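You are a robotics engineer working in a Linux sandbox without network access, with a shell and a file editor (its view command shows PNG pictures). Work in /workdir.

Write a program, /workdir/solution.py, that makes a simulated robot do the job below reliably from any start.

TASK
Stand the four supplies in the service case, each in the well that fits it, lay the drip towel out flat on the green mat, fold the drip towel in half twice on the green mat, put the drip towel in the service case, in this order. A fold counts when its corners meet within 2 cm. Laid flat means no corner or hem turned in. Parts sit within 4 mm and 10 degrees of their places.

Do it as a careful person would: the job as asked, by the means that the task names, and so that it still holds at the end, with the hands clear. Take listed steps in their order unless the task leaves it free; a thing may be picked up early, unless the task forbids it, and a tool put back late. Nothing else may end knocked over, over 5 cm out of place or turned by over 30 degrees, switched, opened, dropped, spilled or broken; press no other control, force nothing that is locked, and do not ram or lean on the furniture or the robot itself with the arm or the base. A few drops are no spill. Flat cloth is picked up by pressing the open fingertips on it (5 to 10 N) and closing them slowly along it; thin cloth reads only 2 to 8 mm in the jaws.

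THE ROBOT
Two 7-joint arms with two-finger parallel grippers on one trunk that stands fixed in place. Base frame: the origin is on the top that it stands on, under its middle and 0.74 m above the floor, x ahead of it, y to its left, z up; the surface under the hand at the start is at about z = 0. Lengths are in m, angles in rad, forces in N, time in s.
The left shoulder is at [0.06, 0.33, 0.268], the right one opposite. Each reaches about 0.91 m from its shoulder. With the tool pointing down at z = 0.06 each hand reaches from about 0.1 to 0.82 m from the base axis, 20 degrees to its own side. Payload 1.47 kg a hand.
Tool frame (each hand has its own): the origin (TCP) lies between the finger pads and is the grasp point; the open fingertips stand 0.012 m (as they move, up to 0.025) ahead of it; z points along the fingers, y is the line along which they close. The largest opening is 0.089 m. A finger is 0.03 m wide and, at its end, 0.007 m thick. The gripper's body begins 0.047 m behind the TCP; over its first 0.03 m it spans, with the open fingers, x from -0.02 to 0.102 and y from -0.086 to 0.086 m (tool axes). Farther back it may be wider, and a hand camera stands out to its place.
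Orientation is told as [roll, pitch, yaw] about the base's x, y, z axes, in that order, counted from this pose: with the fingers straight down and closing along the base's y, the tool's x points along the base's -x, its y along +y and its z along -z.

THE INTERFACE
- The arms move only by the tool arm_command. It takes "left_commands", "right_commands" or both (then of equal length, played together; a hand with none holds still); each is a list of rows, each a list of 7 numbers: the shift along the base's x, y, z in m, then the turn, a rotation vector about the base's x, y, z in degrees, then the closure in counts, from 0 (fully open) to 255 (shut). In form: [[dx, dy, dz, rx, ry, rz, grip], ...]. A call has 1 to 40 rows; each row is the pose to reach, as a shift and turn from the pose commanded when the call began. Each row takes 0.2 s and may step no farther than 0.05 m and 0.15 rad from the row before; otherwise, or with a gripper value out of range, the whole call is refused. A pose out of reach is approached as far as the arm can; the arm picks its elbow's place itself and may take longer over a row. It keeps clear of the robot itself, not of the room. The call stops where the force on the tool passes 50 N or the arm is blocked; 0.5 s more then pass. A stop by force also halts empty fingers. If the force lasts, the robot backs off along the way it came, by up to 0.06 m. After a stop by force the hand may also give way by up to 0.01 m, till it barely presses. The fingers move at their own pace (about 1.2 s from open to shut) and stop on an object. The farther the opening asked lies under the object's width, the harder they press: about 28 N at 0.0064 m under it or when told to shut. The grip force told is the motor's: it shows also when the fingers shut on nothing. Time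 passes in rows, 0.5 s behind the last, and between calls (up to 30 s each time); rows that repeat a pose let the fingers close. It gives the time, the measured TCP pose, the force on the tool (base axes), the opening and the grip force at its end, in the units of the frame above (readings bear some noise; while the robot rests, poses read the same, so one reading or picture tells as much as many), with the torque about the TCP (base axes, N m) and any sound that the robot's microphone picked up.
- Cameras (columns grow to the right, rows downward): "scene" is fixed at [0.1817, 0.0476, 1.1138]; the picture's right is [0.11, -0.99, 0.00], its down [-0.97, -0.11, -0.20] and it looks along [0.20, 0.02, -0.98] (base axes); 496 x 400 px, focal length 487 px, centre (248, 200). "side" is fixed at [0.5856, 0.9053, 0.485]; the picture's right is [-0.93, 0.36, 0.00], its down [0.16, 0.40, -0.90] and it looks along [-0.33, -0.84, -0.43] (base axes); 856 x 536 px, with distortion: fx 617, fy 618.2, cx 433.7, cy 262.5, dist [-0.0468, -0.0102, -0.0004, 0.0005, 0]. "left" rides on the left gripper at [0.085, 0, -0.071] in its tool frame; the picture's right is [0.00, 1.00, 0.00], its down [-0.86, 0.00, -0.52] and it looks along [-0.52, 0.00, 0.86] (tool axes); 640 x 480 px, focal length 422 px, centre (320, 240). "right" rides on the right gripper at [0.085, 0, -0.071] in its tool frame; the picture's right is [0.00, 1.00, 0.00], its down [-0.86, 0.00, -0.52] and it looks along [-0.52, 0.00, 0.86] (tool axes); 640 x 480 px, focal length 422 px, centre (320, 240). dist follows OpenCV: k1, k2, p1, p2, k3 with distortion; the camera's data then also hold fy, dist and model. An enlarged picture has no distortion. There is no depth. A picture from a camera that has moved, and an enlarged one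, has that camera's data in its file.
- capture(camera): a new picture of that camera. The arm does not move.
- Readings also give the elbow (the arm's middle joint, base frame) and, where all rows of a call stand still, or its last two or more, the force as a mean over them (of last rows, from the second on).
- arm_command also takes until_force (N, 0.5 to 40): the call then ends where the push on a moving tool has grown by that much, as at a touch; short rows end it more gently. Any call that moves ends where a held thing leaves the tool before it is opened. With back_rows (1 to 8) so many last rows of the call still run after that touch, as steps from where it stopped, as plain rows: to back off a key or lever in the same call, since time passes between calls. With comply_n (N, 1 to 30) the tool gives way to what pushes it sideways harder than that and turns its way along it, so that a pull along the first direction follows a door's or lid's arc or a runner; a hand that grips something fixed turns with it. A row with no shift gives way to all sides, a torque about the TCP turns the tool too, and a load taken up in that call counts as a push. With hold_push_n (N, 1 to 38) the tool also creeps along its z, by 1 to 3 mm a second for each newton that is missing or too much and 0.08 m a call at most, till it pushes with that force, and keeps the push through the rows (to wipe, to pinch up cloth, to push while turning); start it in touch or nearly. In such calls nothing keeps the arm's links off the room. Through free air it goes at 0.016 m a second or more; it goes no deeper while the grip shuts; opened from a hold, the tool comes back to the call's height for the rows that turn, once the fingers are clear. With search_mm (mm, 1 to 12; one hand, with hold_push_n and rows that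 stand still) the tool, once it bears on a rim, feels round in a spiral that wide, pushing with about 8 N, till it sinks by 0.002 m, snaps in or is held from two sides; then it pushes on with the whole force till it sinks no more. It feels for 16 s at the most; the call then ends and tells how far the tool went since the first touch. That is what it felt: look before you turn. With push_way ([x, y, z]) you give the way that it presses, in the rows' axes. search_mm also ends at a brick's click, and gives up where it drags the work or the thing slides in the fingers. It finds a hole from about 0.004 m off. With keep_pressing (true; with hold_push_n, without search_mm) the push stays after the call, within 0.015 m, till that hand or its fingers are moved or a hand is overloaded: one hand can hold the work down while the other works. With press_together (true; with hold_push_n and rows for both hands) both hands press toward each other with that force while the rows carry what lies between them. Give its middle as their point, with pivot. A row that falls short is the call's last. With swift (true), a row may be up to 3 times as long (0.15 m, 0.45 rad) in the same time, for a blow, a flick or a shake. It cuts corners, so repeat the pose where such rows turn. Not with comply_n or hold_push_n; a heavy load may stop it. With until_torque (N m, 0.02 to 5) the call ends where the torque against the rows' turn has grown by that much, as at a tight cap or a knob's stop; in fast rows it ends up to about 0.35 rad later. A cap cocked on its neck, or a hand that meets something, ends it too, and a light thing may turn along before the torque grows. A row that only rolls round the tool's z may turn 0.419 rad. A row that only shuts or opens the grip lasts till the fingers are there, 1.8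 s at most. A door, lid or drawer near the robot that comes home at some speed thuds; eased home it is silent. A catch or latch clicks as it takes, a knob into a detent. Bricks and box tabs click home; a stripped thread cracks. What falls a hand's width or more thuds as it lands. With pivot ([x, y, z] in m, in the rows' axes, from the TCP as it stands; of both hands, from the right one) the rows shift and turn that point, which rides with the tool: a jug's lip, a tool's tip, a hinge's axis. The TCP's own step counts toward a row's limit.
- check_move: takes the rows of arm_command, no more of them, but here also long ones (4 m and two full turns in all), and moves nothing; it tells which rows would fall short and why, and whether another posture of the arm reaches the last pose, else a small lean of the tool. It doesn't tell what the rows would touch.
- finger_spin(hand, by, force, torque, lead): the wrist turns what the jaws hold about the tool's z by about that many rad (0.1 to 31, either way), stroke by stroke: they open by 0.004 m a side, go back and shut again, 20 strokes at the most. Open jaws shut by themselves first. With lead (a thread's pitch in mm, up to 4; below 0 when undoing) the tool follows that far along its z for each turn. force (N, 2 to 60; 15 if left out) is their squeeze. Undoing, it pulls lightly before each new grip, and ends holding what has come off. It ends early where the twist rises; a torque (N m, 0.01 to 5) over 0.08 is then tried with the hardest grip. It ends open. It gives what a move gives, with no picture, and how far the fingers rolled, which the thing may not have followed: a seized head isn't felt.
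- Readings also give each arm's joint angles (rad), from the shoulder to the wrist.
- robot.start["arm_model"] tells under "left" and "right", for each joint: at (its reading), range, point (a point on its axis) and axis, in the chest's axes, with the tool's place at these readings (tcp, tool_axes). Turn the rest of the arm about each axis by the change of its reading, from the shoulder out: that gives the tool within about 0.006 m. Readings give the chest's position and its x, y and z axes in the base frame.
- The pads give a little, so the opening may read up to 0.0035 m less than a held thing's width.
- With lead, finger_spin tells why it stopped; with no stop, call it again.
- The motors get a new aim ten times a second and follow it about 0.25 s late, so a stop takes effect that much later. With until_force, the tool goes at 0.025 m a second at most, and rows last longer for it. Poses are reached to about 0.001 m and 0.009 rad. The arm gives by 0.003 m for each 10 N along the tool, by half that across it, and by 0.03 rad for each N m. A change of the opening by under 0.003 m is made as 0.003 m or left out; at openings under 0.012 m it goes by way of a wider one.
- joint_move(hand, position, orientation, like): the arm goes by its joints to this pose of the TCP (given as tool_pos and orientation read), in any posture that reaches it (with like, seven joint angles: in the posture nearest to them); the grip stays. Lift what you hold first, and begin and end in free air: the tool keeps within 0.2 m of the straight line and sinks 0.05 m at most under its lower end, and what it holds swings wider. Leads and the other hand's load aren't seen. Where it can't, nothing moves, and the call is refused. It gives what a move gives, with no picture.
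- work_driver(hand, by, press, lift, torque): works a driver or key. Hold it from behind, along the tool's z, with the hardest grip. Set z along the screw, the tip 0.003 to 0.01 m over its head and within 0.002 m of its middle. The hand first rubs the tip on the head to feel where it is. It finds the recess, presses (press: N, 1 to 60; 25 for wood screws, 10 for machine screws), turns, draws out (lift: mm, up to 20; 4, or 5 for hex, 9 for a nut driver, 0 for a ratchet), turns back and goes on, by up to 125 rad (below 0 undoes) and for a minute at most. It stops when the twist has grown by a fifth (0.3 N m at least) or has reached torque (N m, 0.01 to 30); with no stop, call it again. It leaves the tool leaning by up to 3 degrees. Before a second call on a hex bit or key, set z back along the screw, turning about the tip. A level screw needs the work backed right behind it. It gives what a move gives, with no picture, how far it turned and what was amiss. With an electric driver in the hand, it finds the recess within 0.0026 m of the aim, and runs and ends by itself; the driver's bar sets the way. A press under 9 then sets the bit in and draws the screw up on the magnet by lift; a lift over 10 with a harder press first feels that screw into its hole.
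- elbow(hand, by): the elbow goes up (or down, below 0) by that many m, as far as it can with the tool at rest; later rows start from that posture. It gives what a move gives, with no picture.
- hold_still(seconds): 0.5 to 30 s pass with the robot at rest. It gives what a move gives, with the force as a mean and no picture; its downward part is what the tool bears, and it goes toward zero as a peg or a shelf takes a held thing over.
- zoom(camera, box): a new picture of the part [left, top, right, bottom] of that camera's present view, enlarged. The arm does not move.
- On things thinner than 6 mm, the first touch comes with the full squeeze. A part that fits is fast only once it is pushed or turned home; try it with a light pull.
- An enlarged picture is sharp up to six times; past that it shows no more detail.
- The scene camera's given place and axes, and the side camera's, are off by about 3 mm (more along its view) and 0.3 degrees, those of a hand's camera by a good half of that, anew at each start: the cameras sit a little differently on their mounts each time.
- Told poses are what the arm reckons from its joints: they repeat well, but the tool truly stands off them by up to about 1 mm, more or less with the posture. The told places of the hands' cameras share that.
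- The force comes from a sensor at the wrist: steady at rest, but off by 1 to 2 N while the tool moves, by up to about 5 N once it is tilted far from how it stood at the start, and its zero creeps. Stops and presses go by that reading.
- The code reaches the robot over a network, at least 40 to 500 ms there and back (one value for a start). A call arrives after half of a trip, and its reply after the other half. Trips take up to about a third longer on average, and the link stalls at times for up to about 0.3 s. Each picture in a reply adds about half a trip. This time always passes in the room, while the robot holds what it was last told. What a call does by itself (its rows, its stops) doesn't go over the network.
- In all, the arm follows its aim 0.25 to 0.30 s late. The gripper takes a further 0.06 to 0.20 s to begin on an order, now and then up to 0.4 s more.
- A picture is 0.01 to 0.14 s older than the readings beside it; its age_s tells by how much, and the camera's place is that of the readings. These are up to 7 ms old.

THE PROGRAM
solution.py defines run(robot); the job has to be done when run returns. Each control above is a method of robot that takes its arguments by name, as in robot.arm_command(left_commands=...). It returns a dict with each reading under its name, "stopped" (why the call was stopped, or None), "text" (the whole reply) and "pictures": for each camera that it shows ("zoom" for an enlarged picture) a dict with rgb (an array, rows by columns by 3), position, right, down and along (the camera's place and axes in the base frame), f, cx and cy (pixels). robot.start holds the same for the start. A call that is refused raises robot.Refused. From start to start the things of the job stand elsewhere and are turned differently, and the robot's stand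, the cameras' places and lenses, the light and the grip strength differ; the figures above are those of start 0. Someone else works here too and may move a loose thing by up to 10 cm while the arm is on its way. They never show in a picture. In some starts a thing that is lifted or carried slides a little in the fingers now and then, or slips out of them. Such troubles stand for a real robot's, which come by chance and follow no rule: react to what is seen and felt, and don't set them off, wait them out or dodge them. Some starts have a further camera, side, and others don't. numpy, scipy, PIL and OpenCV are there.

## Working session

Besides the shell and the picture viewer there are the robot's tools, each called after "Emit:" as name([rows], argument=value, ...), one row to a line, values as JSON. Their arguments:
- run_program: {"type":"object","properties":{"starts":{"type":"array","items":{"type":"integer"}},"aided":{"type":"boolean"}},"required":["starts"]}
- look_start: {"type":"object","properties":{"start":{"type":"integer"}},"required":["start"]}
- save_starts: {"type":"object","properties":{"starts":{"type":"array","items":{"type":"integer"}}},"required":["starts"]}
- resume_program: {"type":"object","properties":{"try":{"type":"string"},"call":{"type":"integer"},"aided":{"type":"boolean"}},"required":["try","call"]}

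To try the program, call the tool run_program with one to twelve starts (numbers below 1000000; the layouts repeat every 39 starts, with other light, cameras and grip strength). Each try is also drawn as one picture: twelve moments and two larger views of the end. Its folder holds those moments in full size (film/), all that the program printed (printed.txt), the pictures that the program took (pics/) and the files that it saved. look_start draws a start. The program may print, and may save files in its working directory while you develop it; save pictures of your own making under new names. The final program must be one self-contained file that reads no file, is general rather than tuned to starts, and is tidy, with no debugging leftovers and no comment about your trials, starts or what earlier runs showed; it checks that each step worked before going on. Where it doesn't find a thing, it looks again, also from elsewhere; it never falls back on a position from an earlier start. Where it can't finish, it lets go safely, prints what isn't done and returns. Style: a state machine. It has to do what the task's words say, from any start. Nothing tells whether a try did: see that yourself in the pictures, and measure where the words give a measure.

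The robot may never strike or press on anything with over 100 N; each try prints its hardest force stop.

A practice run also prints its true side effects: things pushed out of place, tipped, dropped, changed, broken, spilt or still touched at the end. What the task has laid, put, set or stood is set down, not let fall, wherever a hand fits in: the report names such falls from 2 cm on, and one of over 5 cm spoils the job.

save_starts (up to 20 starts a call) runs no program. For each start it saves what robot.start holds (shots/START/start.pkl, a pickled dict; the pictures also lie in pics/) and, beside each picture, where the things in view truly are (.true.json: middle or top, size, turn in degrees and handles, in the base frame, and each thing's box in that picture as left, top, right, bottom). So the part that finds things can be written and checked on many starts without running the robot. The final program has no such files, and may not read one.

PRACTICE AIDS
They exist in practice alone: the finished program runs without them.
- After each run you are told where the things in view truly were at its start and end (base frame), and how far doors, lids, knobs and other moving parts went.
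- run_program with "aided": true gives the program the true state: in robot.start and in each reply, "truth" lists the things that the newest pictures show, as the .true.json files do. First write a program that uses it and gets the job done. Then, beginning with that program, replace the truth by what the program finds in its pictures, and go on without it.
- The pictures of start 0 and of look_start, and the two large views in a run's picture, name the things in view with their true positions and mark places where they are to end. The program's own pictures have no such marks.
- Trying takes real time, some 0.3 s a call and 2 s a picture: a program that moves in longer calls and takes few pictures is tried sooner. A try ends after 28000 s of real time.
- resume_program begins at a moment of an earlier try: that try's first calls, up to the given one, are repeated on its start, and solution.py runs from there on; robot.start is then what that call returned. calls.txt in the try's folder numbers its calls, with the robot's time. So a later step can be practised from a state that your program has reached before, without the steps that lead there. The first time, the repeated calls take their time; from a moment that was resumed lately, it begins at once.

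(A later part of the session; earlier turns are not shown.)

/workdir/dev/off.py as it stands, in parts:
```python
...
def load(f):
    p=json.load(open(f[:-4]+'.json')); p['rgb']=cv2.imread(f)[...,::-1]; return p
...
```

```bash
cd /workdir && cat src/c_body.py src/d_vision.py
```

```text
# ---------------------------------------------------------------- moving

FULL_OPENING = 0.0887
CAMERA_MOUNT = vec(0.085, 0.0, -0.071)
CAMERA_PITCH = 0.544              # a hand camera looks this far off the tool's z


def closure(opening):
    return int(round(np.clip((FULL_OPENING - opening) / 0.000349, 0, 255)))


def camera_pose(eye, target, top):
    """Tool pose that puts the hand camera at `eye`, aimed at `target`, its top toward `top`."""
    ahead = unit(target - eye)
    right = unit(np.cross(ahead, at(top, 0.0)))
    R = np.column_stack([np.cross(right, ahead), right, ahead]) @ turn(vec(0, CAMERA_PITCH, 0))
    return Pose(eye - R @ CAMERA_MOUNT, R)


class Route(NamedTuple):
    """A rehearsed path of one hand, with the posture to begin it in."""
    cost: float
    path: list
    posture: np.ndarray
    balls: np.ndarray
    choice: int


class Body:
    """The robot's two arms: plans postures, moves, and checks that it arrived."""

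    def __init__(self, robot):
        self.robot = robot
        self.readings = robot.start
        self.arms = {hand: Arm(hand, robot.start) for hand in HANDS}
        self.grips = {hand: closure(self.opening(hand)) for hand in HANDS}
        self.obstacles = {}

    def pose(self, hand):
        R = Rotation.from_euler("xyz", self.readings[hand + "_orientation"]).as_matrix()
        return Pose(np.array(self.readings[hand + "_tool_pos"]), R @ FINGERS_DOWN)

    def joints(self, hand):
        return np.array(self.readings[hand + "_joint angles"])

    def opening(self, hand):
        return self.readings[hand + "_width"]

    def force(self, hand):
        return np.array(self.readings[hand + "_wrist_force"])

    def balls(self, hand):
        return self.arms[hand].balls(self.joints(hand)[None])[0]

    def picture(self, hand):
        return View(self.robot.capture(camera=hand)["pictures"][hand])

    def crowding(self, balls):
        """Cost of a hand's passing near the known obstacles."""
        if not self.obstacles:
            return 0.0
        things = np.vstack(list(self.obstacles.values()))
        spans = np.linalg.norm(balls[:, :len(HAND_BALLS), None] - things[:, :3], axis=-1)
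        return 2 * penalty((spans - HAND_BALLS[:, 3:] - things[:, 3]).min(), 0.025)

    def routes(self, hand, rows, path, choice, stay):
        """The best few ways for one hand to run the rows."""
        arm, now = self.arms[hand], self.joints(hand)
        q = now[None] if stay else arm.postures(rows[0], now)
        if not len(q):
            return []
        cost, balls = arm.rehearse(q, rows)
        cost += arm.transit(now, q, self.balls(OTHER[hand]))
        cost += self.crowding(balls[np.argmin(cost)])
        return [Route(cost[i], path, q[i], balls[i], choice) for i in np.argsort(cost)[:5]
                if cost[i] < UNFIT]

    def plan(self, choices, stay=False, bias=0.0):
        """Picks one of the paths offered to each hand, each `bias` dearer than the one before."""
        offered = {(hand, i): path for hand in choices for i, path in enumerate(choices[hand])}
        rows = subdivide(offered, 0.06, 0.2)
        found = {hand: [] for hand in choices}
        for (hand, i), path in offered.items():
            found[hand] += self.routes(hand, rows[hand, i], path, i, stay)
        best_cost, best = UNFIT, None
        for routes in itertools.product(*found.values()):
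            cost = sum(route.cost + bias * route.choice for route in routes)
            if cost < best_cost:
                other = routes[1].balls if len(routes) == 2 else self.balls(OTHER[next(iter(found))])
                cost += 2 * penalty(gap_between(routes[0].balls, other).min(), 0.04)
            if cost < best_cost:
                best_cost, best = cost, dict(zip(found, routes))
        return best_cost, best

    def enter(self, routes):
        """Brings the hands through free air to where their routes begin."""
        if routes is None:
            raise Setback("no posture reaches the place")
        order = sorted(routes, key=lambda h: -gap_between(routes[h].balls[0], self.balls(OTHER[h])))
        for hand in order:
            self.swing(hand, routes[hand].path[0], routes[hand].posture)

    def swing(self, hand, pose, posture):
        orientation = Rotation.from_matrix(pose.R @ FINGERS_DOWN).as_euler("xyz")
        try:
            self.readings = self.robot.joint_move(
                hand=hand, position=pose.p.tolist(), orientation=orientation.tolist(),
                like=posture.tolist())
        except self.robot.Refused:
            self.move({hand: [pose]})
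        self.expect({hand: pose})

    def go_to(self, hand, poses):
        """Goes through free air to the first of the poses that is handy."""
        self.enter(self.plan({hand: [[pose] for pose in poses]}, bias=0.3)[1])

    def move(self, paths, step=0.045, **options):
        """Runs the hands together through their waypoints; tells why it stopped, if it did."""
        rows = subdivide({hand: [self.pose(hand)] + paths[hand] for hand in paths}, step)
        for first in range(0, len(next(iter(rows.values()))) - 1, 40):
            commands = {}
            for hand in rows:
                origin, *poses = rows[hand][first:first + 41]
                commands[hand + "_commands"] = [
                    (pose.p - origin.p).tolist() + np.degrees(rotvec_between(origin.R, pose.R)).tolist()
                    + [self.grips[hand]] for pose in poses]
            self.readings = self.robot.arm_command(**commands, **options)
            if self.readings["stopped"]:
                break
        return self.readings["stopped"]

    def expect(self, poses, tolerance=0.012):
        for hand, pose in poses.items():
            if norm(self.pose(hand).p - pose.p) > tolerance:
                raise Setback(f"the {hand} hand did not arrive")

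    def run(self, paths, step=0.045):
        """Like move, but the hands have to arrive."""
        self.move(paths, step)
        self.expect({hand: path[-1] for hand, path in paths.items()})

    def grip(self, hands, closures, **options):
        """Works the fingers through the closures (None: as they are) while the hands stand still."""
        commands = {hand + "_commands": [[0] * 6 + [self.grips[hand] if c is None else c] for c in closures]
                    for hand in hands}
        self.readings = self.robot.arm_command(**commands, **options)
        self.grips.update({hand: commands[hand + "_commands"][-1][6] for hand in hands})


# ---------------------------------------------------------------- seeing

MAP_CELL = 0.0015
MAP_CORNER = vec(0.0, -0.8)
MAP_SHAPE = (540, 1000)


class View:
    """One picture with its camera."""

    def __init__(self, picture):
        self.rgb = np.ascontiguousarray(picture["rgb"])
        self.eye = np.array(picture["position"], float)
        self.axes = np.array([picture[name] for name in ("right", "down", "along")], float)
        self.focal = float(picture["f"])
        self.centre = vec(picture["cx"], picture["cy"]) - 0.5

    def project(self, points):
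        local = (np.asarray(points) - self.eye) @ self.axes.T
        return self.centre + self.focal * local[..., :2] / np.maximum(local[..., 2:], 1e-3)

    def on_plane(self, pixels, z):
        flat = (np.asarray(pixels, float) - self.centre) / self.focal
        rays = flat @ self.axes[:2] + self.axes[2]
        return (self.eye + rays * (z - self.eye[2]) / rays[..., 2:])[..., :2]

    def sample(self, image, points):
        pixels = self.project(points).astype(np.float32)
        return cv2.remap(image, pixels[..., 0], pixels[..., 1], cv2.INTER_LINEAR)

    def clear_part(self, pose, opening):
        """Mask of the picture that the hand's own fingers leave free."""
        mask = np.ones(self.rgb.shape[:2], np.float32)
        for side in (-1, 1):
            block = [(x, side * (opening / 2 + y), z) for x in (-0.02, 0.018)
                     for y, z in ((-0.003, 0.024), (0.012, 0.024), (-0.003, -0.05), (0.04, -0.05))]
            pixels = self.project(pose.p + np.array(block) @ pose.R.T)
            cv2.fillConvexPoly(mask, cv2.convexHull(pixels.astype(np.int32)), 0)
        return mask


def hue_mask(rgb, hues, saturation, value):
    hsv = cv2.cvtColor(cv2.GaussianBlur(rgb, (0, 0), 0.8), cv2.COLOR_RGB2HSV)
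    return cv2.inRange(hsv, (hues[0], saturation, value), (hues[1], 255, 255)).astype(np.float32) / 255


def yellow(rgb):
    return hue_mask(rgb, (17, 36), 95, 50)


def green(rgb):
    return hue_mask(rgb, (50, 100), 45, 35)


def map_points(z):
    i, j = np.indices(MAP_SHAPE)
    return np.dstack([MAP_CORNER[0] + i * MAP_CELL, MAP_CORNER[1] + j * MAP_CELL, np.full(MAP_SHAPE, z)])


def from_map(contour):
    return MAP_CORNER + contour.reshape(-1, 2)[:, ::-1] * MAP_CELL


def disc(radius):
    size = 2 * int(round(radius / MAP_CELL)) + 1
    return cv2.getStructuringElement(cv2.MORPH_ELLIPSE, (size, size))


def largest_blob(mask):
    count, labels, stats, _ = cv2.connectedComponentsWithStats(mask.astype(np.uint8))
    if count < 2:
        return np.zeros(mask.shape, np.uint8)
    return (labels == 1 + np.argmax(stats[1:, cv2.CC_STAT_AREA])).astype(np.uint8)


class Survey:
    """Views of the table top, merged into maps from above."""

    def __init__(self):
        self.views = []

    def add(self, view, clear):
        self.views.append((view, clear))

    def colour_map(self, colour, z):
        """Cells that every view which sees them shows in the colour, and the cells seen."""
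        points = map_points(z)
        seen, other = np.zeros(MAP_SHAPE, bool), np.zeros(MAP_SHAPE, bool)
        for view, clear in self.views:
            visible = view.sample(clear, points) > 0.99
            seen |= visible
            other |= visible & (view.sample(colour(view.rgb), points) < 0.5)
        return seen & ~other, seen


class Square(NamedTuple):
    """A rectangle on the table: `angle` is that of its first side."""
    centre: np.ndarray
    angle: float
    size: np.ndarray

    @classmethod
    def around(cls, points):
        centre, size, degrees = cv2.minAreaRect(np.float32(points * 1000))
        angle = wrap(np.radians(degrees), np.pi / 2)
        if abs(wrap(angle - np.radians(degrees), np.pi)) > 1:
            size = size[::-1]
        return cls(np.array(centre) / 1000, angle, np.array(size) / 1000)

    def place(self, ahead, left):
        return self.centre + ahead * along(self.angle) + left * perp(along(self.angle))

    def local(self, points):
        return (points - self.centre) @ np.array([along(self.angle), perp(along(self.angle))]).T

    def corners(self):
        a, b = self.size / 2
        return np.array([self.place(*c) for c in ((a, b), (-a, b), (-a, -b), (a, -b))])

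    def beyond(self, points):
        """How far the points lie outside; below zero inside."""
        return (np.abs(self.local(points)) - self.size / 2).max(-1)

    def wall_balls(self, height):
        """Balls that stand for walls of this height round the rectangle."""
        inner = Square(self.centre, self.angle, self.size - 0.02).corners()
        spots = [a + s * (b - a) for a, b in zip(inner, np.roll(inner, 1, 0))
                 for s in np.linspace(0, 1, int(norm(b - a) / 0.02), endpoint=False)]
        return np.array([[*spot, height - 0.015, 0.015] for spot in spots])


def find_box(patch, size):
    """The rectangle of this size that the patch fills best and overflows least, with its score."""
    shrink, best = 2, (-1.0, None)
    small = cv2.resize(patch.astype(np.float32), None, fx=1 / shrink, fy=1 / shrink,
                       interpolation=cv2.INTER_AREA)
    offsets = np.moveaxis(np.mgrid[-36:37, -36:37], 0, -1) * shrink * MAP_CELL
    for angle in np.radians(np.arange(-90, 90, 10)):
        beyond = (np.abs(Square(vec(0, 0), angle, size).local(offsets)) - size / 2).max(-1)
        inside, ring = beyond < -0.002, (beyond > 0.005) & (beyond < 0.02)
        scores = cv2.filter2D(small, -1, np.float32(inside / inside.sum() - ring / ring.sum()),
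                              borderType=cv2.BORDER_CONSTANT)
        cell = np.unravel_index(np.argmax(scores), scores.shape)
        if scores[cell] > best[0]:
            best = scores[cell], Square(MAP_CORNER + (shrink * np.array(cell) + 0.5) * MAP_CELL, angle, size)
    return best


class Corner(NamedTuple):
    """A point of an outline, with the straight hems that leave it forward and backward."""
    index: int
    point: np.ndarray
    angle: float
    ways: tuple
    lengths: tuple

    def inward(self):
        return unit(self.ways[0] + self.ways[1])


class Outline:
    """The towel's rim seen from above, anticlockwise, with a point every SPACING."""
    SPACING = 0.002

    def __init__(self, blob):
        contours = cv2.findContours(blob, cv2.RETR_EXTERNAL, cv2.CHAIN_APPROX_NONE)[0]
        rim = ndimage.gaussian_filter1d(from_map(max(contours, key=len)), 1.2, axis=0, mode="wrap")
        if cv2.contourArea(np.float32(rim), oriented=True) < 0:
            rim = rim[::-1]
        rim = np.vstack([rim, rim[:1]])
        run = np.r_[0, np.cumsum(np.linalg.norm(np.diff(rim, axis=0), axis=1))]
        steps = np.arange(0, run[-1], self.SPACING)
        self.points = np.column_stack([np.interp(steps, run, rim[:, k]) for k in (0, 1)])
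        self.area = float(cv2.contourArea(np.float32(self.points)))
        self.centre = MAP_CORNER + np.array(ndimage.center_of_mass(blob)) * MAP_CELL
        self.box = Square.around(self.points)
        self.corners = self.find_corners()

    def stretch(self, index, sense, start, end):
        """The points from `start` to `end` along the rim from a point, forward or backward."""
        steps = np.arange(round(start / self.SPACING), round(end / self.SPACING) + 1)
        return self.points[(index + sense * steps) % len(self.points)]

    def hem(self, index, sense, bends):
        """Direction of the rim as it leaves a point, and how far it runs on without a bend."""
        near = self.stretch(index, sense, 0.008, 0.04)
        way = np.linalg.svd(near - near.mean(0))[2][0]
        ahead = bends[(index + sense * np.arange(12, 170)) % len(bends)]
        sharp = np.flatnonzero(np.abs(ahead) > np.radians(28))
        length = self.SPACING * (12 + (sharp[0] if len(sharp) else len(ahead))) + 0.008
        return way * np.sign(way @ (near[-1] - near[0])), length

    def bends(self, span):
        steps = round(span / self.SPACING)
        before = self.points - np.roll(self.points, steps, 0)
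        after = np.roll(self.points, -steps, 0) - self.points
        return wrap(np.arctan2(after[:, 1], after[:, 0]) - np.arctan2(before[:, 1], before[:, 0]))

    def find_corners(self):
        wide, tight = self.bends(0.026), self.bends(0.016)
        peaks = (wide == ndimage.maximum_filter1d(wide, 19, mode="wrap")) & (wide > np.radians(45))
        corners = []
        for index in np.flatnonzero(peaks):
            ways, lengths = zip(*(self.hem(index, sense, tight) for sense in (1, -1)))
            angle = np.arccos(np.clip(ways[0] @ ways[1], -1, 1))
            corners.append(Corner(index, self.points[index], angle, ways, lengths))
        return corners

    def between(self, first, second):
        """The rim from one corner forward to the other."""
        return self.stretch(first.index, 1, 0, (second.index - first.index) % len(self.points) * self.SPACING)
```

```bash
cd /workdir && cat src/e_towel.py dev/harness.py dev/exp2.py
```

```text
# ---------------------------------------------------------------- the towel

TOWEL = 0.30                      # side of the towel
SCRAP_TRAY = vec(0.095, 0.103)    # a tray of the towel's colour
PINCH_OPENING = 0.044
PINCH_INSET = 0.013               # the grasp point lies this far inside a hem
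PINCH_FORCE = 7.0
HOVER = 0.11
TOUCH = 0.029                     # tool height at which half-open fingertips are just off the table
LAID = 0.031                      # tool height at which held cloth is let go


class Pinch(NamedTuple):
    """Where to take the cloth, the line along which the fingers close, and their opening."""
    point: np.ndarray
    way: np.ndarray
    opening: float = PINCH_OPENING

    def yaws(self):
        return [heading(self.way) + sense * np.pi / 2 for sense in (1, -1)]

    def approach(self, yaw):
        return [tool(at(self.point, z), yaw) for z in (HOVER, TOUCH, 0.07)]


def withdrawal(pose, sweep):
    """The fingers brush the freed edge down along `sweep`, and rise."""
    end = pose.shifted(at(sweep, 0))
    return [end, end.at_height(0.13)]


def free_hem(outline, ahead):
    """Two square corners joined by a whole side of the towel, the farther ahead the better."""
    options = []
    for a, b in itertools.permutations(outline.corners, 2):
        way, length = unit(b.point - a.point), norm(b.point - a.point)
        bow = np.abs((outline.between(a, b) - a.point) @ perp(way)).max()
        fault = max(abs(length - TOWEL) / 0.04, bow / 0.03,
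                    *(abs(c.angle - np.pi / 2) / np.radians(22) for c in (a, b)))
        if fault < 1:
            options.append((fault + 0.6 * perp(way) @ ahead, a, b))
    return min(options, key=lambda option: option[0])[1:] if options else None


def hem_pinches(a, b):
    """Pinches across a hem, right beside its two corners."""
    pinches = []
    for corner, way, sense in ((a, a.ways[0], 1), (b, b.ways[1], -1)):
        inward = sense * perp(way)
        pinches.append(Pinch(corner.point + 0.016 * way + PINCH_INSET * inward, inward))
    return pinches


def end_pinch(outline, end):
    """A pinch on a point of the rim that sticks out."""
    near = outline.points[np.linalg.norm(outline.points - end, axis=1) < 0.04]
    inward = unit(near.mean(0) - end)
    return Pinch(end + 0.018 * inward, inward)


def slant_pinches(outline):
    """For a towel drawn out long: one end, and a hem point beside a corner at the other end."""
    options = []
    for tip in outline.corners:
        spans = np.linalg.norm(outline.points - tip.point, axis=1)
        if abs(tip.angle - np.pi / 2) > np.radians(25) or spans.max() < 0.32:
            continue
        end = end_pinch(outline, outline.points[np.argmax(spans)])
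        for sense, length in zip((1, -1), tip.lengths):
            out = min(length - 0.035, 0.125)
            hem = outline.stretch(tip.index, sense, max(out - 0.016, 0), max(out + 0.016, 0.01))
            inward = sense * perp(unit(hem[-1] - hem[0]))
            pinch = Pinch(hem.mean(0) + PINCH_INSET * inward, inward)
            if out > 0.045 and norm(pinch.point - end.point) > 0.24:
                options.append((out + spans.max(), end, pinch))
    return [option[1:] for option in sorted(options, key=lambda option: -option[0])]


def tip_pinches(outline):
    """Pinches on the points that stick out, the likeliest true corners first."""
    def promise(corner):
        square = abs(corner.angle - np.pi / 2) < np.radians(20)
        return norm(corner.point - outline.centre) + square * (0.02 + 0.3 * min(*corner.lengths, 0.1))
    return [end_pinch(outline, c.point) for c in sorted(outline.corners, key=promise, reverse=True)]


class TowelWork:
    """Looks at the towel and handles it."""

    def __init__(self, body):
        self.body = body
        self.mat = None
        self.scrap_tray = None

    def watch(self, centre, height=0.5):
        """Both hands step aside and look at the table round `centre`."""
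        body, survey = self.body, Survey()
        for hand in sorted(HANDS, key=lambda h: -SIDE[h] * (body.pose(h).p[1] - centre[1])):
            side = SIDE[hand]
            eyes = [vec(0.4, centre[1] + side * out, height) for out in (0.18, 0.28, 0.38, 0.48)]
            body.go_to(hand, [camera_pose(eye, at(centre, 0) + vec(0, side * 0.03, 0), vec(0, -side))
                              for eye in eyes])
        if min(body.opening(hand) for hand in HANDS) < 0.085:
            body.grip(HANDS, [0])
        for hand in HANDS:
            view = body.picture(hand)
            survey.add(view, view.clear_part(body.pose(hand), body.opening(hand)))
        return survey

    def step_aside(self, hand):
        side = SIDE[hand]
        self.body.go_to(hand, [tool(vec(0.42, side * 0.52, 0.36), side * yaw, vec(-0.3, side * 0.3))
                               for yaw in (1.6, 2.4)])

    def find_mat(self, survey):
        patch = cv2.morphologyEx(survey.colour_map(green, 0.0)[0].astype(np.uint8), cv2.MORPH_CLOSE, disc(0.004))
        patch = largest_blob(cv2.morphologyEx(patch, cv2.MORPH_OPEN, disc(0.006)))
        if patch.sum() * MAP_CELL ** 2 < 0.03:
            raise Setback("the mat is not in view")
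        self.mat = Square.around(from_map(cv2.findNonZero(patch)))

    def outline(self, survey):
        patch, seen = survey.colour_map(yellow, 0.003)
        cells = map_points(0)[..., :2]
        patch &= self.mat.local(cells)[..., 0] < self.mat.size[0] / 2 + 0.035
        patch = ndimage.binary_fill_holes(patch)
        score, tray = find_box(patch, SCRAP_TRAY)
        if score > 0.68 and self.mat.beyond(tray.centre) > 0.03:
            self.scrap_tray = tray
            self.body.obstacles["scrap tray"] = tray.wall_balls(0.025)
        if self.scrap_tray:
            patch &= self.scrap_tray.beyond(cells) > 0.01
        patch = patch.astype(np.uint8)
        core = largest_blob(cv2.morphologyEx(patch, cv2.MORPH_OPEN, disc(0.01)))
        if core.sum() * MAP_CELL ** 2 < 0.012:
            raise Setback("the towel is not in view")
        blob = largest_blob(patch & cv2.dilate(core, disc(0.022)))
        dbg('tray', score, tray)
        return Outline(blob), seen[cv2.dilate(blob, disc(0.005)) > 0].all()

    def find_towel(self, centre):
        for _ in range(3):
            self.survey = self.watch(centre)
            outline, whole = self.outline(self.survey)
            if whole:
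                break
            centre = outline.centre
        return outline

    def take(self, routes, pinches):
        """Pinches the cloth up at the routes' second waypoints."""
        body, hands = self.body, list(pinches)
        body.enter(routes)
        body.grips.update({hand: closure(pinches[hand].opening) for hand in hands})
        body.move({hand: [routes[hand].path[1]] for hand in hands}, 0.025)
        body.grip(hands, [None] * 4 + [255, 255], hold_push_n=PINCH_FORCE)
        body.run({hand: [routes[hand].path[2]] for hand in hands}, 0.025)
        dbg('pinched', hands, pinches)
        self.check_hold(hands)

    def check_hold(self, hands):
        if min(self.body.opening(hand) for hand in hands) < 0.0007:
            raise Setback("the towel is not in the fingers")

    def let_go(self, routes):
        """Opens the fingers and follows the routes' last two waypoints."""
        self.check_hold(routes)
        self.body.grip(routes, [closure(0.035)])
        self.body.run({hand: route.path[-2:] for hand, route in routes.items()}, 0.025)

    def hang_and_drag(self, pinches):
        """Lifts the towel by one point and draws it down across the mat, to trail behind."""
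        self.step_aside("left")
        start, end = self.mat.place(0.05, -0.44), self.mat.place(0.05, 0.11)
        outward = unit(start - self.body.arms["right"].shoulder[:2])
        for pinch in pinches:
            paths = []
            for yaw, twist in itertools.product(pinch.yaws(), (0.0, 1.0, -1.0)):
                down = tool(at(end, LAID), yaw + twist)
                paths.append(pinch.approach(yaw) + [
                    tool(at((pinch.point + start) / 2, 0.3), yaw + twist / 2),
                    tool(at(start, 0.43), yaw + twist, -0.3 * outward),
                    down.shifted(at(0.3 * (start - end), 0)).at_height(0.1), down] + withdrawal(down, vec(0, 0)))
            cost, routes = self.body.plan({"right": paths}, bias=0.02)
            dbg('drag plan', cost)
            if routes:
                break
        self.take(routes, {"right": pinch})
        path = routes["right"].path
        self.body.run({"right": path[3:5]})
        self.body.run({"right": path[5:7]}, 0.035)
        self.let_go(routes)

    def spread_paths(self, pinches, near, middle, depth):
        """For each hand, the ways to take its pinch, hang the towel and draw it down toward the robot."""
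        ahead = along(self.mat.angle)
        line = pinches["left"].point - pinches["right"].point
        swing = wrap(heading(perp(ahead)) - heading(line))
        centre = (pinches["left"].point + pinches["right"].point) / 2
        far, end = self.mat.place(0.22, middle), self.mat.place(near, middle)
        top = depth + 0.05
        stages = ((centre + 0.2 * (far - centre), 0.2, 0.25, 0.0),
                  (centre + 0.5 * (far - centre), top, 0.65, 0.3),
                  (far, top, 1, 0.6), (far + 0.7 * (end - far), 0.085, 1, 0.2), (end, LAID, 1, 0.0))
        choices = {hand: [] for hand in HANDS}
        for hand, pinch in pinches.items():
            for yaw in pinch.yaws():
                path = pinch.approach(yaw)
                for middle_point, z, share, lean in stages:
                    offset = SIDE[hand] * norm(line) / 2 * along(heading(line) + share * swing)
                    path.append(tool(at(middle_point + offset, z), yaw + share * swing, -lean * ahead))
                choices[hand].append(path + withdrawal(path[-1], -SWEEP * ahead))
        return choices

    def spread(self, pairs, near, middle, depth):
        """Takes the towel at two points, hangs it between them and lays it out."""
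        for pair in pairs:
            shares = [dict(zip(hands, pair)) for hands in (HANDS, HANDS[::-1])]
            plans = [(*self.body.plan(self.spread_paths(share, near, middle, depth)), share) for share in shares]
            cost, routes, pinches = min(plans, key=lambda plan: plan[0])
            dbg('spread plan', [p[0] for p in plans])
            if routes:
                break
        self.take(routes, pinches)
        self.body.run({hand: routes[hand].path[3:6] for hand in HANDS})
        self.check_hold(HANDS)
        self.body.run({hand: routes[hand].path[6:8] for hand in HANDS}, 0.03)
        dbg('laid', HANDS)
        self.let_go(routes)


SWEEP = 0.0

# ================= dev harness
import os, json, time, traceback, pickle
np.set_printoptions(precision=3,suppress=True,linewidth=200)
def log(*a):
    with open('log.txt','a') as f: print(*a,file=f)
def jd(o): return o.tolist() if hasattr(o,'tolist') else str(o)
class Spy:
    def __init__(s,robot):
        s.r=robot; s.start=robot.start; s.Refused=robot.Refused; s.n=0; s.k=0; s.truth=robot.start.get('truth'); s.last=robot.start; s.tag='pic'; s.t0=time.time()
    def __getattr__(s,name):
        f=getattr(s.r,name)
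        def call(**kw):
            s.k+=1
            try: r=f(**kw)
            except s.Refused as e:
                log(f'  #{s.k} {name} REFUSED',str(e)[:300]); raise
            if r.get('truth') is not None and r.get('pictures'): s.truth=r['truth']
            if 'left_tool_pos' in r:
                s.last=r
                hs=[h for h in HANDS if h+'_commands' in kw or kw.get('hand')==h] or HANDS
                extra=[l[:160] for l in r['text'].split('\n') if l and not l.startswith(('left_','right_','chest','time','stopped','left joints','right joints'))]
                opt={k:v for k,v in kw.items() if k not in('left_commands','right_commands','hand','position','orientation','like')}
                nr=len(kw.get(hs[0]+'_commands',[]))
                dq=f" dq={np.abs(np.array(kw['like'])-r[hs[0]+'_joint angles']).max():.2f}" if 'like' in kw else ''
                log(f"  #{s.k} [{r['time_s']:.1f}/{time.time()-s.t0:.0f}] {name[:5]}{nr or ''} {opt or ''}{dq}",*[f"| {h[0]} {np.array(r[h+'_tool_pos'])} {np.round(r[h+'_orientation'],2)} F={np.round(r[h+'_wrist_force'],1)} w={r[h+'_width']} g={r[h+'_grip_force']} q={np.round(r[h+'_joint angles'],1)}" for h in hs],('STOP '+r['stopped'][:120]) if r['stopped'] else '',extra or '')
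            for c,pic in (r.get('pictures') or {}).items():
                s.n+=1; nm=f'x{s.n:03d}_{s.tag}_{kw.get("camera",c)[0]}'+('z' if c=='zoom' else '')
                cv2.imwrite(nm+'.png',pic['rgb'][...,::-1])
                json.dump({k:v for k,v in pic.items() if k!='rgb'}|{'truth':r.get('truth'),'read':{k:v for k,v in s.last.items() if k.startswith(('left_','right_','time'))}},open(nm+'.json','w'),default=jd)
                log(f'  #{s.k} {nm}')
            return r
        return call
    def T(s,name):
        c=[t for t in (s.truth or []) if t['name']==name]
        return c[0] if c else None
    def snap(s,tag,cam):
        old=s.tag; s.tag=tag
        try: s.capture(camera=cam)
        except Exception as e: pass
        s.tag=old
SPY=None; SNAPS={}
def dbg(tag,*a):
    log(tag,*a)
    for cam in SNAPS.get(tag,()):
        for c in (a[0] if cam=='hands' else [cam]): SPY.snap(tag.replace(' ',''),c)
def draw_outline(survey,o,name,pinches=(),mat=None):
    P=map_points(0.003); acc=np.zeros(MAP_SHAPE+(3,),np.float32); w=np.zeros(MAP_SHAPE,np.float32)
    for v,c in survey.views:
        k=(v.sample(c,P)>0.99); acc+=v.sample(v.rgb,P)*k[...,None]; w+=k
    im=np.ascontiguousarray((acc/np.maximum(w,1)[...,None]).astype(np.uint8)[...,::-1])
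    px=lambda p:tuple(int(round(x)) for x in ((np.array(p)[:2]-MAP_CORNER)/MAP_CELL)[::-1])
    if o is not None:
        for p in o.points[::2]: cv2.circle(im,px(p),0,(0,0,0),1)
        for c in o.corners:
            for wy,l in zip(c.ways,c.lengths): cv2.line(im,px(c.point),px(c.point+wy*min(l,0.2)),(255,255,255) if abs(c.angle-np.pi/2)<0.4 else (255,0,255),1)
    for p in pinches or ():
        cv2.line(im,px(p.point-0.022*p.way),px(p.point+0.022*p.way),(0,0,255),3)
    t=SPY.T('drip towel') if SPY else None
    for c in (t or {}).get('own_corners',[]): cv2.circle(im,px(c),4,(255,0,0),2)
    cy=px(vec(0,(mat.centre[1] if mat else 0)-0.1))[0]
    im=im[60:450,max(cy-270,0):cy+250][::-1,::-1].copy()
    if t: cv2.putText(im,f"{t.get('lies_open')}",(5,380),0,0.8,(0,0,255),2)
    cv2.imwrite(name,im)
def run(robot):
    global SPY
    SPY=Spy(robot); S=int(os.getcwd().split('start')[-1].split('_')[0])
    try: experiment(SPY,S)
    except Exception: log(traceback.format_exc())
    log('END')
def experiment(spy,S):
    global SWEEP,PINCH_FORCE,dbg
    rng=np.random.default_rng(S)
    b=Body(spy); w=TowelWork(b); spy.tag='watch'
    cur={}
    def dbg(tag,*a):
        if tag!='pinched': return log(tag,*a)
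        if not cur: return
        for h in a[0]:
            spy.snap('pinched',h); t=spy.T('drip towel'); P=b.pose(h); C=np.array(t['own_corners']); c=C[np.argmin(np.linalg.norm(C-P.p,axis=1))]-P.p; pn=a[1][h]
            par=cur[id(pn)]
            log('PINCH',json.dumps(dict(S=S,i=i,h=h,**par,F=PINCH_FORCE,w=b.opening(h),g=b.readings[h+'_grip_force'],up=round(c[2],3),inw=round(c[:2]@pn.way,3),lat=round(c[:2]@perp(pn.way),3),pic=spy.n)))
    sv=w.watch(vec(0.38,-0.1)); w.find_mat(sv); log('mat',w.mat,spy.T('green mat'))
    c=w.mat.place(0,-0.25)
    for i in range(10):
        try:
            o=w.find_towel(c); c=w.mat.place(0,-0.06); t=spy.T('drip towel'); log('towel',t and (t['lies_open'],t['own_corners']),'area',round(o.area,4),o.box.size)
            hem=free_hem(o,vec(1,0)); sl=slant_pinches(o); cur.clear(); PINCH_FORCE=7.; SWEEP=0.
            pp=hem_pinches(*hem) if hem else sl[0] if sl else tip_pinches(o)[:1]
            if hem and o.area>0.07:
                pp=[]; PINCH_FORCE=float(rng.choice([4,7,10])); SWEEP=float(rng.choice([0,0.04])); diag=rng.random()<0.3
                for k,way,sense in ((hem[0],hem[0].ways[0],1),(hem[1],hem[1].ways[1],-1)):
                    d=float(rng.choice([0.008,0.014,0.02,0.026,0.034])); g=float(rng.choice([0.006,0.025])); inw=sense*perp(way)
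                    if diag: inw=k.inward(); d+=0.006; p=Pinch(k.point+(d-g)/2*inw,inw,d+g)
                    else: p=Pinch(k.point+0.016*way+(d-g)/2*inw,inw,d+g)
                    pp.append(p); cur[id(p)]=dict(d=round(d,3),gap=g,diag=int(diag),sweep=SWEEP)
            draw_outline(w.survey,o,f'o{i}.png',pp,w.mat)
            if i==9: break
            if hem: w.spread([pp],-0.11,-0.02,0.29)
            elif sl: w.spread(sl,-0.11,-0.03,0.27)
            else: w.hang_and_drag(tip_pinches(o))
        except Setback as e:
            log('SETBACK',e)
            if min(b.pose(h).p[2] for h in HANDS)<0.1: b.move({h:[b.pose(h).at_height(min(0.035,b.pose(h).p[2]))] for h in HANDS})
            b.grip(HANDS,[150]); b.move({h:[b.pose(h).at_height(max(0.13,b.pose(h).p[2]))] for h in HANDS})
```

```bash
cd /workdir; cat dev/off.py dev/ov.py dev/hi.py dev/lib0.py dev/tab.py dev/mont.py; ls runs | head -80; ls shots/0 shots/0/pics; python3 -c "
import json;print(json.dumps(json.load(open('shots/0/pics/000_scene.true.json')),indent=0)[:100])"; nproc
```

```text
import sys,glob,pickle; sys.path.insert(0,'/workdir/dev')
from core import *
import core
core.log=print
def load(f):
    p=json.load(open(f[:-4]+'.json')); p['rgb']=cv2.imread(f)[...,::-1]; return p
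def fakebody(read=None,s=0):
    class R:
        start=pickle.load(open(f'/workdir/shots/{s}/start.pkl','rb'))
    b=Body(R)
    if read: b.readings=read
    return b
def survey_of(fs):
    sv=Survey()
    for f in fs:
        p=load(f); b=fakebody(p['read']); h={'l':'left','r':'right'}[f[-5]]; v=View(p); sv.add(v,v.clear_part(b.pose(h),b.opening(h)))
    return sv,b,p
def TT(p,n): 
    c=[t for t in p['truth'] if t['name']==n]; return c[0] if c else None
import sys,glob,cv2
sys.path.insert(0,'/workdir/dev')
from mont import mont
import numpy as np
# ov.py RUN 'glob1,glob2' WxH [starts] : one row per start
run,pat,size=sys.argv[1:4]; size=tuple(map(int,size.split('x')))
only=sys.argv[4].split(',') if len(sys.argv)>4 and sys.argv[4] else None
rows=[]
for d in sorted(glob.glob(f'/workdir/runs/{run}_*/'),key=lambda d:int(d.split('start')[-1].strip('/').split('_')[0])):
    s=d.split('start')[-1].strip('/')
    if only and s not in only: continue
    fs=sorted(sum([glob.glob(d+p+'.png') for p in pat.split(',')],[]))
    if fs: rows.append([(cv2.imread(f),s+' '+f.split('/')[-1][:-4]) for f in fs])
if len(sys.argv)>5:
    c=int(sys.argv[5]); flat=sum(rows,[])
else:
    c=max(map(len,rows)); flat=sum([r+[(np.zeros((9,9,3),np.uint8),'')]*(c-len(r)) for r in rows],[])
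mont([a for a,b in flat],c,'/workdir/dev/m0.png',[b for a,b in flat],size); print(len(flat),c)
import sys,glob,re; sys.path.insert(0,'/workdir/dev')
from lib0 import *; from mont import mont
# hi.py RUN cols half res  start:oN ...
run,cols,half,res=sys.argv[1],int(sys.argv[2]),float(sys.argv[3]),float(sys.argv[4]); ims=[];lab=[]
for a in sys.argv[5:]:
    s,ks=a.split(':'); d=f'/workdir/runs/{run}_start{s}/'; L=open(d+'log.txt').read().split('\n'); pics=[];last=None
    for l in L:
        m=re.search(r'(x\d+_watch_r)',l)
        if m: last=m.group(1)
        if l.startswith('towel'): pics.append(last)
    for k in ks.split(','):
        p=loadpic(d+pics[int(k)]+'.png'); t=[t for t in p['truth'] if t['name']=='drip towel'][0]
        ims.append(ortho(p,np.array(t['centre']),half,res)[...,::-1]); lab.append(f"{s}:{k} {t['lies_open']} z{[int(c[2]*1000) for c in t['own_corners']]}")
mont(ims,cols,'/workdir/dev/m0.png',lab)
import numpy as np, cv2, time, pickle, json
from scipy.spatial.transform import Rotation as Rot
np.set_printoptions(precision=4,suppress=True,linewidth=160)
R0=np.diag([-1.,1.,-1.])
def ori(r,p,y): return Rot.from_euler('xyz',[r,p,y]).as_matrix()@R0
def V(*a): return np.array(a,float)
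def unit(v): v=np.asarray(v,float); return v/np.linalg.norm(v)
def frame(z,x):
    z=unit(z); x=np.asarray(x,float); x=unit(x-z*(x@z)); return np.column_stack([x,np.cross(z,x),z])
class Bot:
    def __init__(s,robot):
        s.r=robot; s.st=robot.start
        if 'left_tool_pos' not in s.st: s.st=robot.hold_still(seconds=0.5)
        s.g={h:(255 if s.st[h+'_grip_force']>3 else int(np.clip((0.0887-s.st[h+'_width'])/0.0887*255,0,255))) for h in('left','right')}
    def pose(s,h): return np.array(s.st[h+'_tool_pos']), ori(*s.st[h+'_orientation'])
    def show(s,tag,hs=('left','right')):
        st=s.st
        print(f"[{st['time_s']:.1f}] {tag} stop={st['stopped']}",*[f"| {h[0]} p={st[h+'_tool_pos']} o={st[h+'_orientation']} F={st[h+'_wrist_force']} w={st[h+'_width']} g={st[h+'_grip_force']} q7={st[h+'_joint angles'][6]}" for h in hs])
        if st['stopped']: print('   ',[l for l in st['text'].split('\n') if not l.startswith(('left_','right_','chest','time'))])
    def path(s,paths,step=0.045,rstep=0.14,tag='',**kw):
        """paths: hand -> list of (p,R[,grip]) waypoints"""
        hs=list(paths); cur={h:s.pose(h) for h in hs}; seq={h:[] for h in hs}; g=dict(s.g)
        for i in range(len(paths[hs[0]])):
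            n=1;D={}
            for h in hs:
                w=paths[h][i]; p0,Q=cur[h]; R=Q if w[1] is None else w[1]; p=p0 if w[0] is None else np.array(w[0],float)
                d=p-p0; rv=Rot.from_matrix(R@Q.T).as_rotvec(); g1=w[2] if len(w)>2 else g[h]
                D[h]=(p0,Q,d,rv,g[h],g1); cur[h]=(p,R); g[h]=g1
                n=max(n,int(np.ceil(max(np.linalg.norm(d)/step,np.linalg.norm(rv)/rstep))))
            for h in hs:
                p0,Q,d,rv,g0,g1=D[h]
                seq[h]+=[(p0+d*k/n,Rot.from_rotvec(rv*k/n).as_matrix()@Q,g0+(g1-g0)*k/n) for k in range(1,n+1)]
        N=len(seq[hs[0]]); base={h:s.pose(h) for h in hs}
        for a in range(0,N,40):
            c={h+'_commands':[[float(x) for x in list(p-base[h][0])+list(np.degrees(Rot.from_matrix(R@base[h][1].T).as_rotvec()))]+[int(round(gg))] for p,R,gg in seq[h][a:a+40]] for h in hs}
            t=time.time(); s.st=s.r.arm_command(**c,**kw); s.show(tag+f' real {time.time()-t:.1f}',hs)
            base={h:seq[h][min(a+39,N-1)][:2] for h in hs}
            if s.st['stopped']: break
        s.g=g
        return s.st['stopped']
    def go(s,left=None,right=None,**kw):
        return s.path({h:[w] for h,w in(('left',left),('right',right)) if w is not None},**kw)
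    def rows(s,h,grips,tag='',**kw):
        hs=[h] if isinstance(h,str) else h
        t=time.time(); s.st=s.r.arm_command(**{h+'_commands':[[0,0,0,0,0,0,int(g)] for g in grips] for h in hs},**kw)
        for h in hs: s.g[h]=int(grips[-1])
        s.show(tag+f' real {time.time()-t:.1f}',hs)
    def cap(s,c): return s.r.capture(camera=c)['pictures'][c]
    def zoomat(s,c,p,half):
        pic=s.r.start['pictures'][c] if c in s.r.start.get('pictures',{}) else s.cap(c)
        u,d=proj(pic,np.array(p,float)); r=half*pic['f']/d; H,W=pic['rgb'].shape[:2]
        box=[max(0,u[0]-r),max(0,u[1]-r*H/W),min(W,u[0]+r),min(H,u[1]+r*H/W)]
        return s.r.zoom(camera=c,box=[int(b) for b in box])['pictures']['zoom']
def proj(pic,P):
    d=np.asarray(P)-pic['position']; z=d@pic['along']
    return np.stack([pic['cx']+pic['f']*(d@pic['right'])/z,pic['cy']+pic['f']*(d@pic['down'])/z],-1),z
def ray(pic,uv):
    uv=np.asarray(uv,float)
    return np.array(pic['along'])+((uv[...,:1]-pic['cx'])*np.array(pic['right'])+(uv[...,1:]-pic['cy'])*np.array(pic['down']))/pic['f']
def onplane(pic,uv,z=0):
    r=ray(pic,uv); return pic['position']+r*((z-pic['position'][2])/r[...,2:])
def loadpic(f):
    p=json.load(open(f[:-4]+'.json'))
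    p={k:(np.array(v) if isinstance(v,list) else v) for k,v in p.items()}
    p['rgb']=cv2.imread(f)[...,::-1].copy(); return p
def ortho(pic,c,half,res,z=0):
    n=int(2*half/res); j,i=np.meshgrid(np.arange(n),np.arange(n))
    P=np.stack([c[0]+half-(i+.5)*res,c[1]+half-(j+.5)*res,np.full(i.shape,z)],-1)
    uv,_=proj(pic,P); uv=(uv-.5).astype(np.float32)
    return cv2.remap(pic['rgb'],uv[...,0],uv[...,1],cv2.INTER_LINEAR)
import json,glob,pickle,numpy as np
def truth(s):
    T={}
    for f in glob.glob(f'/workdir/shots/{s}/pics/*.true.json'):
        for t in json.load(open(f))['things']:
            k=t['name']+('_top' if 'top' in t and t['name']=='service case' else '')
            T.setdefault(k,t)
    return T
if __name__=='__main__':
  names=set()
  for s in range(40):
    T=truth(s); names|=set(T)
    d=pickle.load(open(f'shots/{s}/start.pkl','rb'))
    def g(n):
        t=T.get(n)
        if not t: return '-'
        return f"{t.get('centre',t.get('top'))[:2]} {t.get('yaw','')}"
    print(s,'case',g('service case'),'mat',g('green mat'),'tray',g('brown supply tray'),'towel',g('drip towel'),T['drip towel']['lies_open'],T['drip towel']['top_z'], list(d['pictures'])[3:], d['pictures']['scene']['rgb'].shape[:2],d['pictures']['scene']['position'].round(2), d['pictures']['left']['f'], 'dist' in d['pictures']['left'], 'dist' in d['pictures']['scene'])
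  print(names)
  for s in range(40):
    T=truth(s)
    d=pickle.load(open(f'shots/{s}/start.pkl','rb'))
    print(s,[ (n[:3],T[n]['centre'],T[n]['size'],T[n]['yaw']) if n in T else None for n in ['inhibitor bottle','dye dropper','test strip tub','power bridge']]) if s<14 else 0
  for s in range(0,40,3):
    d=pickle.load(open(f'shots/{s}/start.pkl','rb'))
    print(s,d['left_tool_pos'],d['left_orientation'],d['right_tool_pos'],d['right_orientation'],d['chest position'],d['left_joint angles'],d['right_joint angles'])
import sys, cv2, numpy as np
def mont(ims, cols, out, labels=None, size=None):
    if size is None: size=(max(i.shape[1] for i in ims), max(i.shape[0] for i in ims))
    w,h=size
    rows=(len(ims)+cols-1)//cols
    M=np.zeros((rows*h,cols*w,3),np.uint8)
    for k,i in enumerate(ims):
        s=min(w/i.shape[1],h/i.shape[0])
        if s!=1: i=cv2.resize(i,None,fx=s,fy=s,interpolation=cv2.INTER_AREA if s<1 else cv2.INTER_CUBIC)
        i=i[:h,:w].copy()
        if labels: cv2.putText(i,str(labels[k]),(4,16),0,0.55,(0,0,255),2)
        r,c=divmod(k,cols)
        M[r*h:r*h+i.shape[0],c*w:c*w+i.shape[1]]=i
    cv2.imwrite(out,M)
if __name__=='__main__':
    out=sys.argv[1]; cols=int(sys.argv[2]); w,h=map(int,sys.argv[3].split('x'))
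    fs=sys.argv[4:]
    mont([cv2.imread(f) for f in fs],cols,out,[f.split('/')[-1][:-4] if 'shots' not in f else f.split('/')[1] for f in fs],(w,h))
003_start0
004_start0
004_start3
004_start5
005_start0
005_start1
005_start10
005_start2
005_start3
005_start36
005_start4
005_start5
005_start6
005_start7
005_start8
005_start9
006_start0
006_start1
006_start2
006_start3
006_start4
006_start5
006_start6
006_start7
006_start8
007_start0
007_start5
008_start0
008_start1
008_start13
008_start20
008_start36
008_start5
009_start0
009_start1
009_start13
009_start16
009_start2
009_start20
009_start26
009_start3
009_start36
009_start4
009_start5
009_start6
shots/0:
pics
start.pkl

shots/0/pics:
000_left.json
000_left.png
000_left.true.json
000_right.json
000_right.png
000_right.true.json
000_scene.json
000_scene.png
000_scene.true.json
000_side.json
000_side.png
000_side.true.json
{
"time_s": 0.0,
"things": [
{
"name": "service case",
"centre": [
0.318,
0.353,
0.015
],
"size": [

2
```

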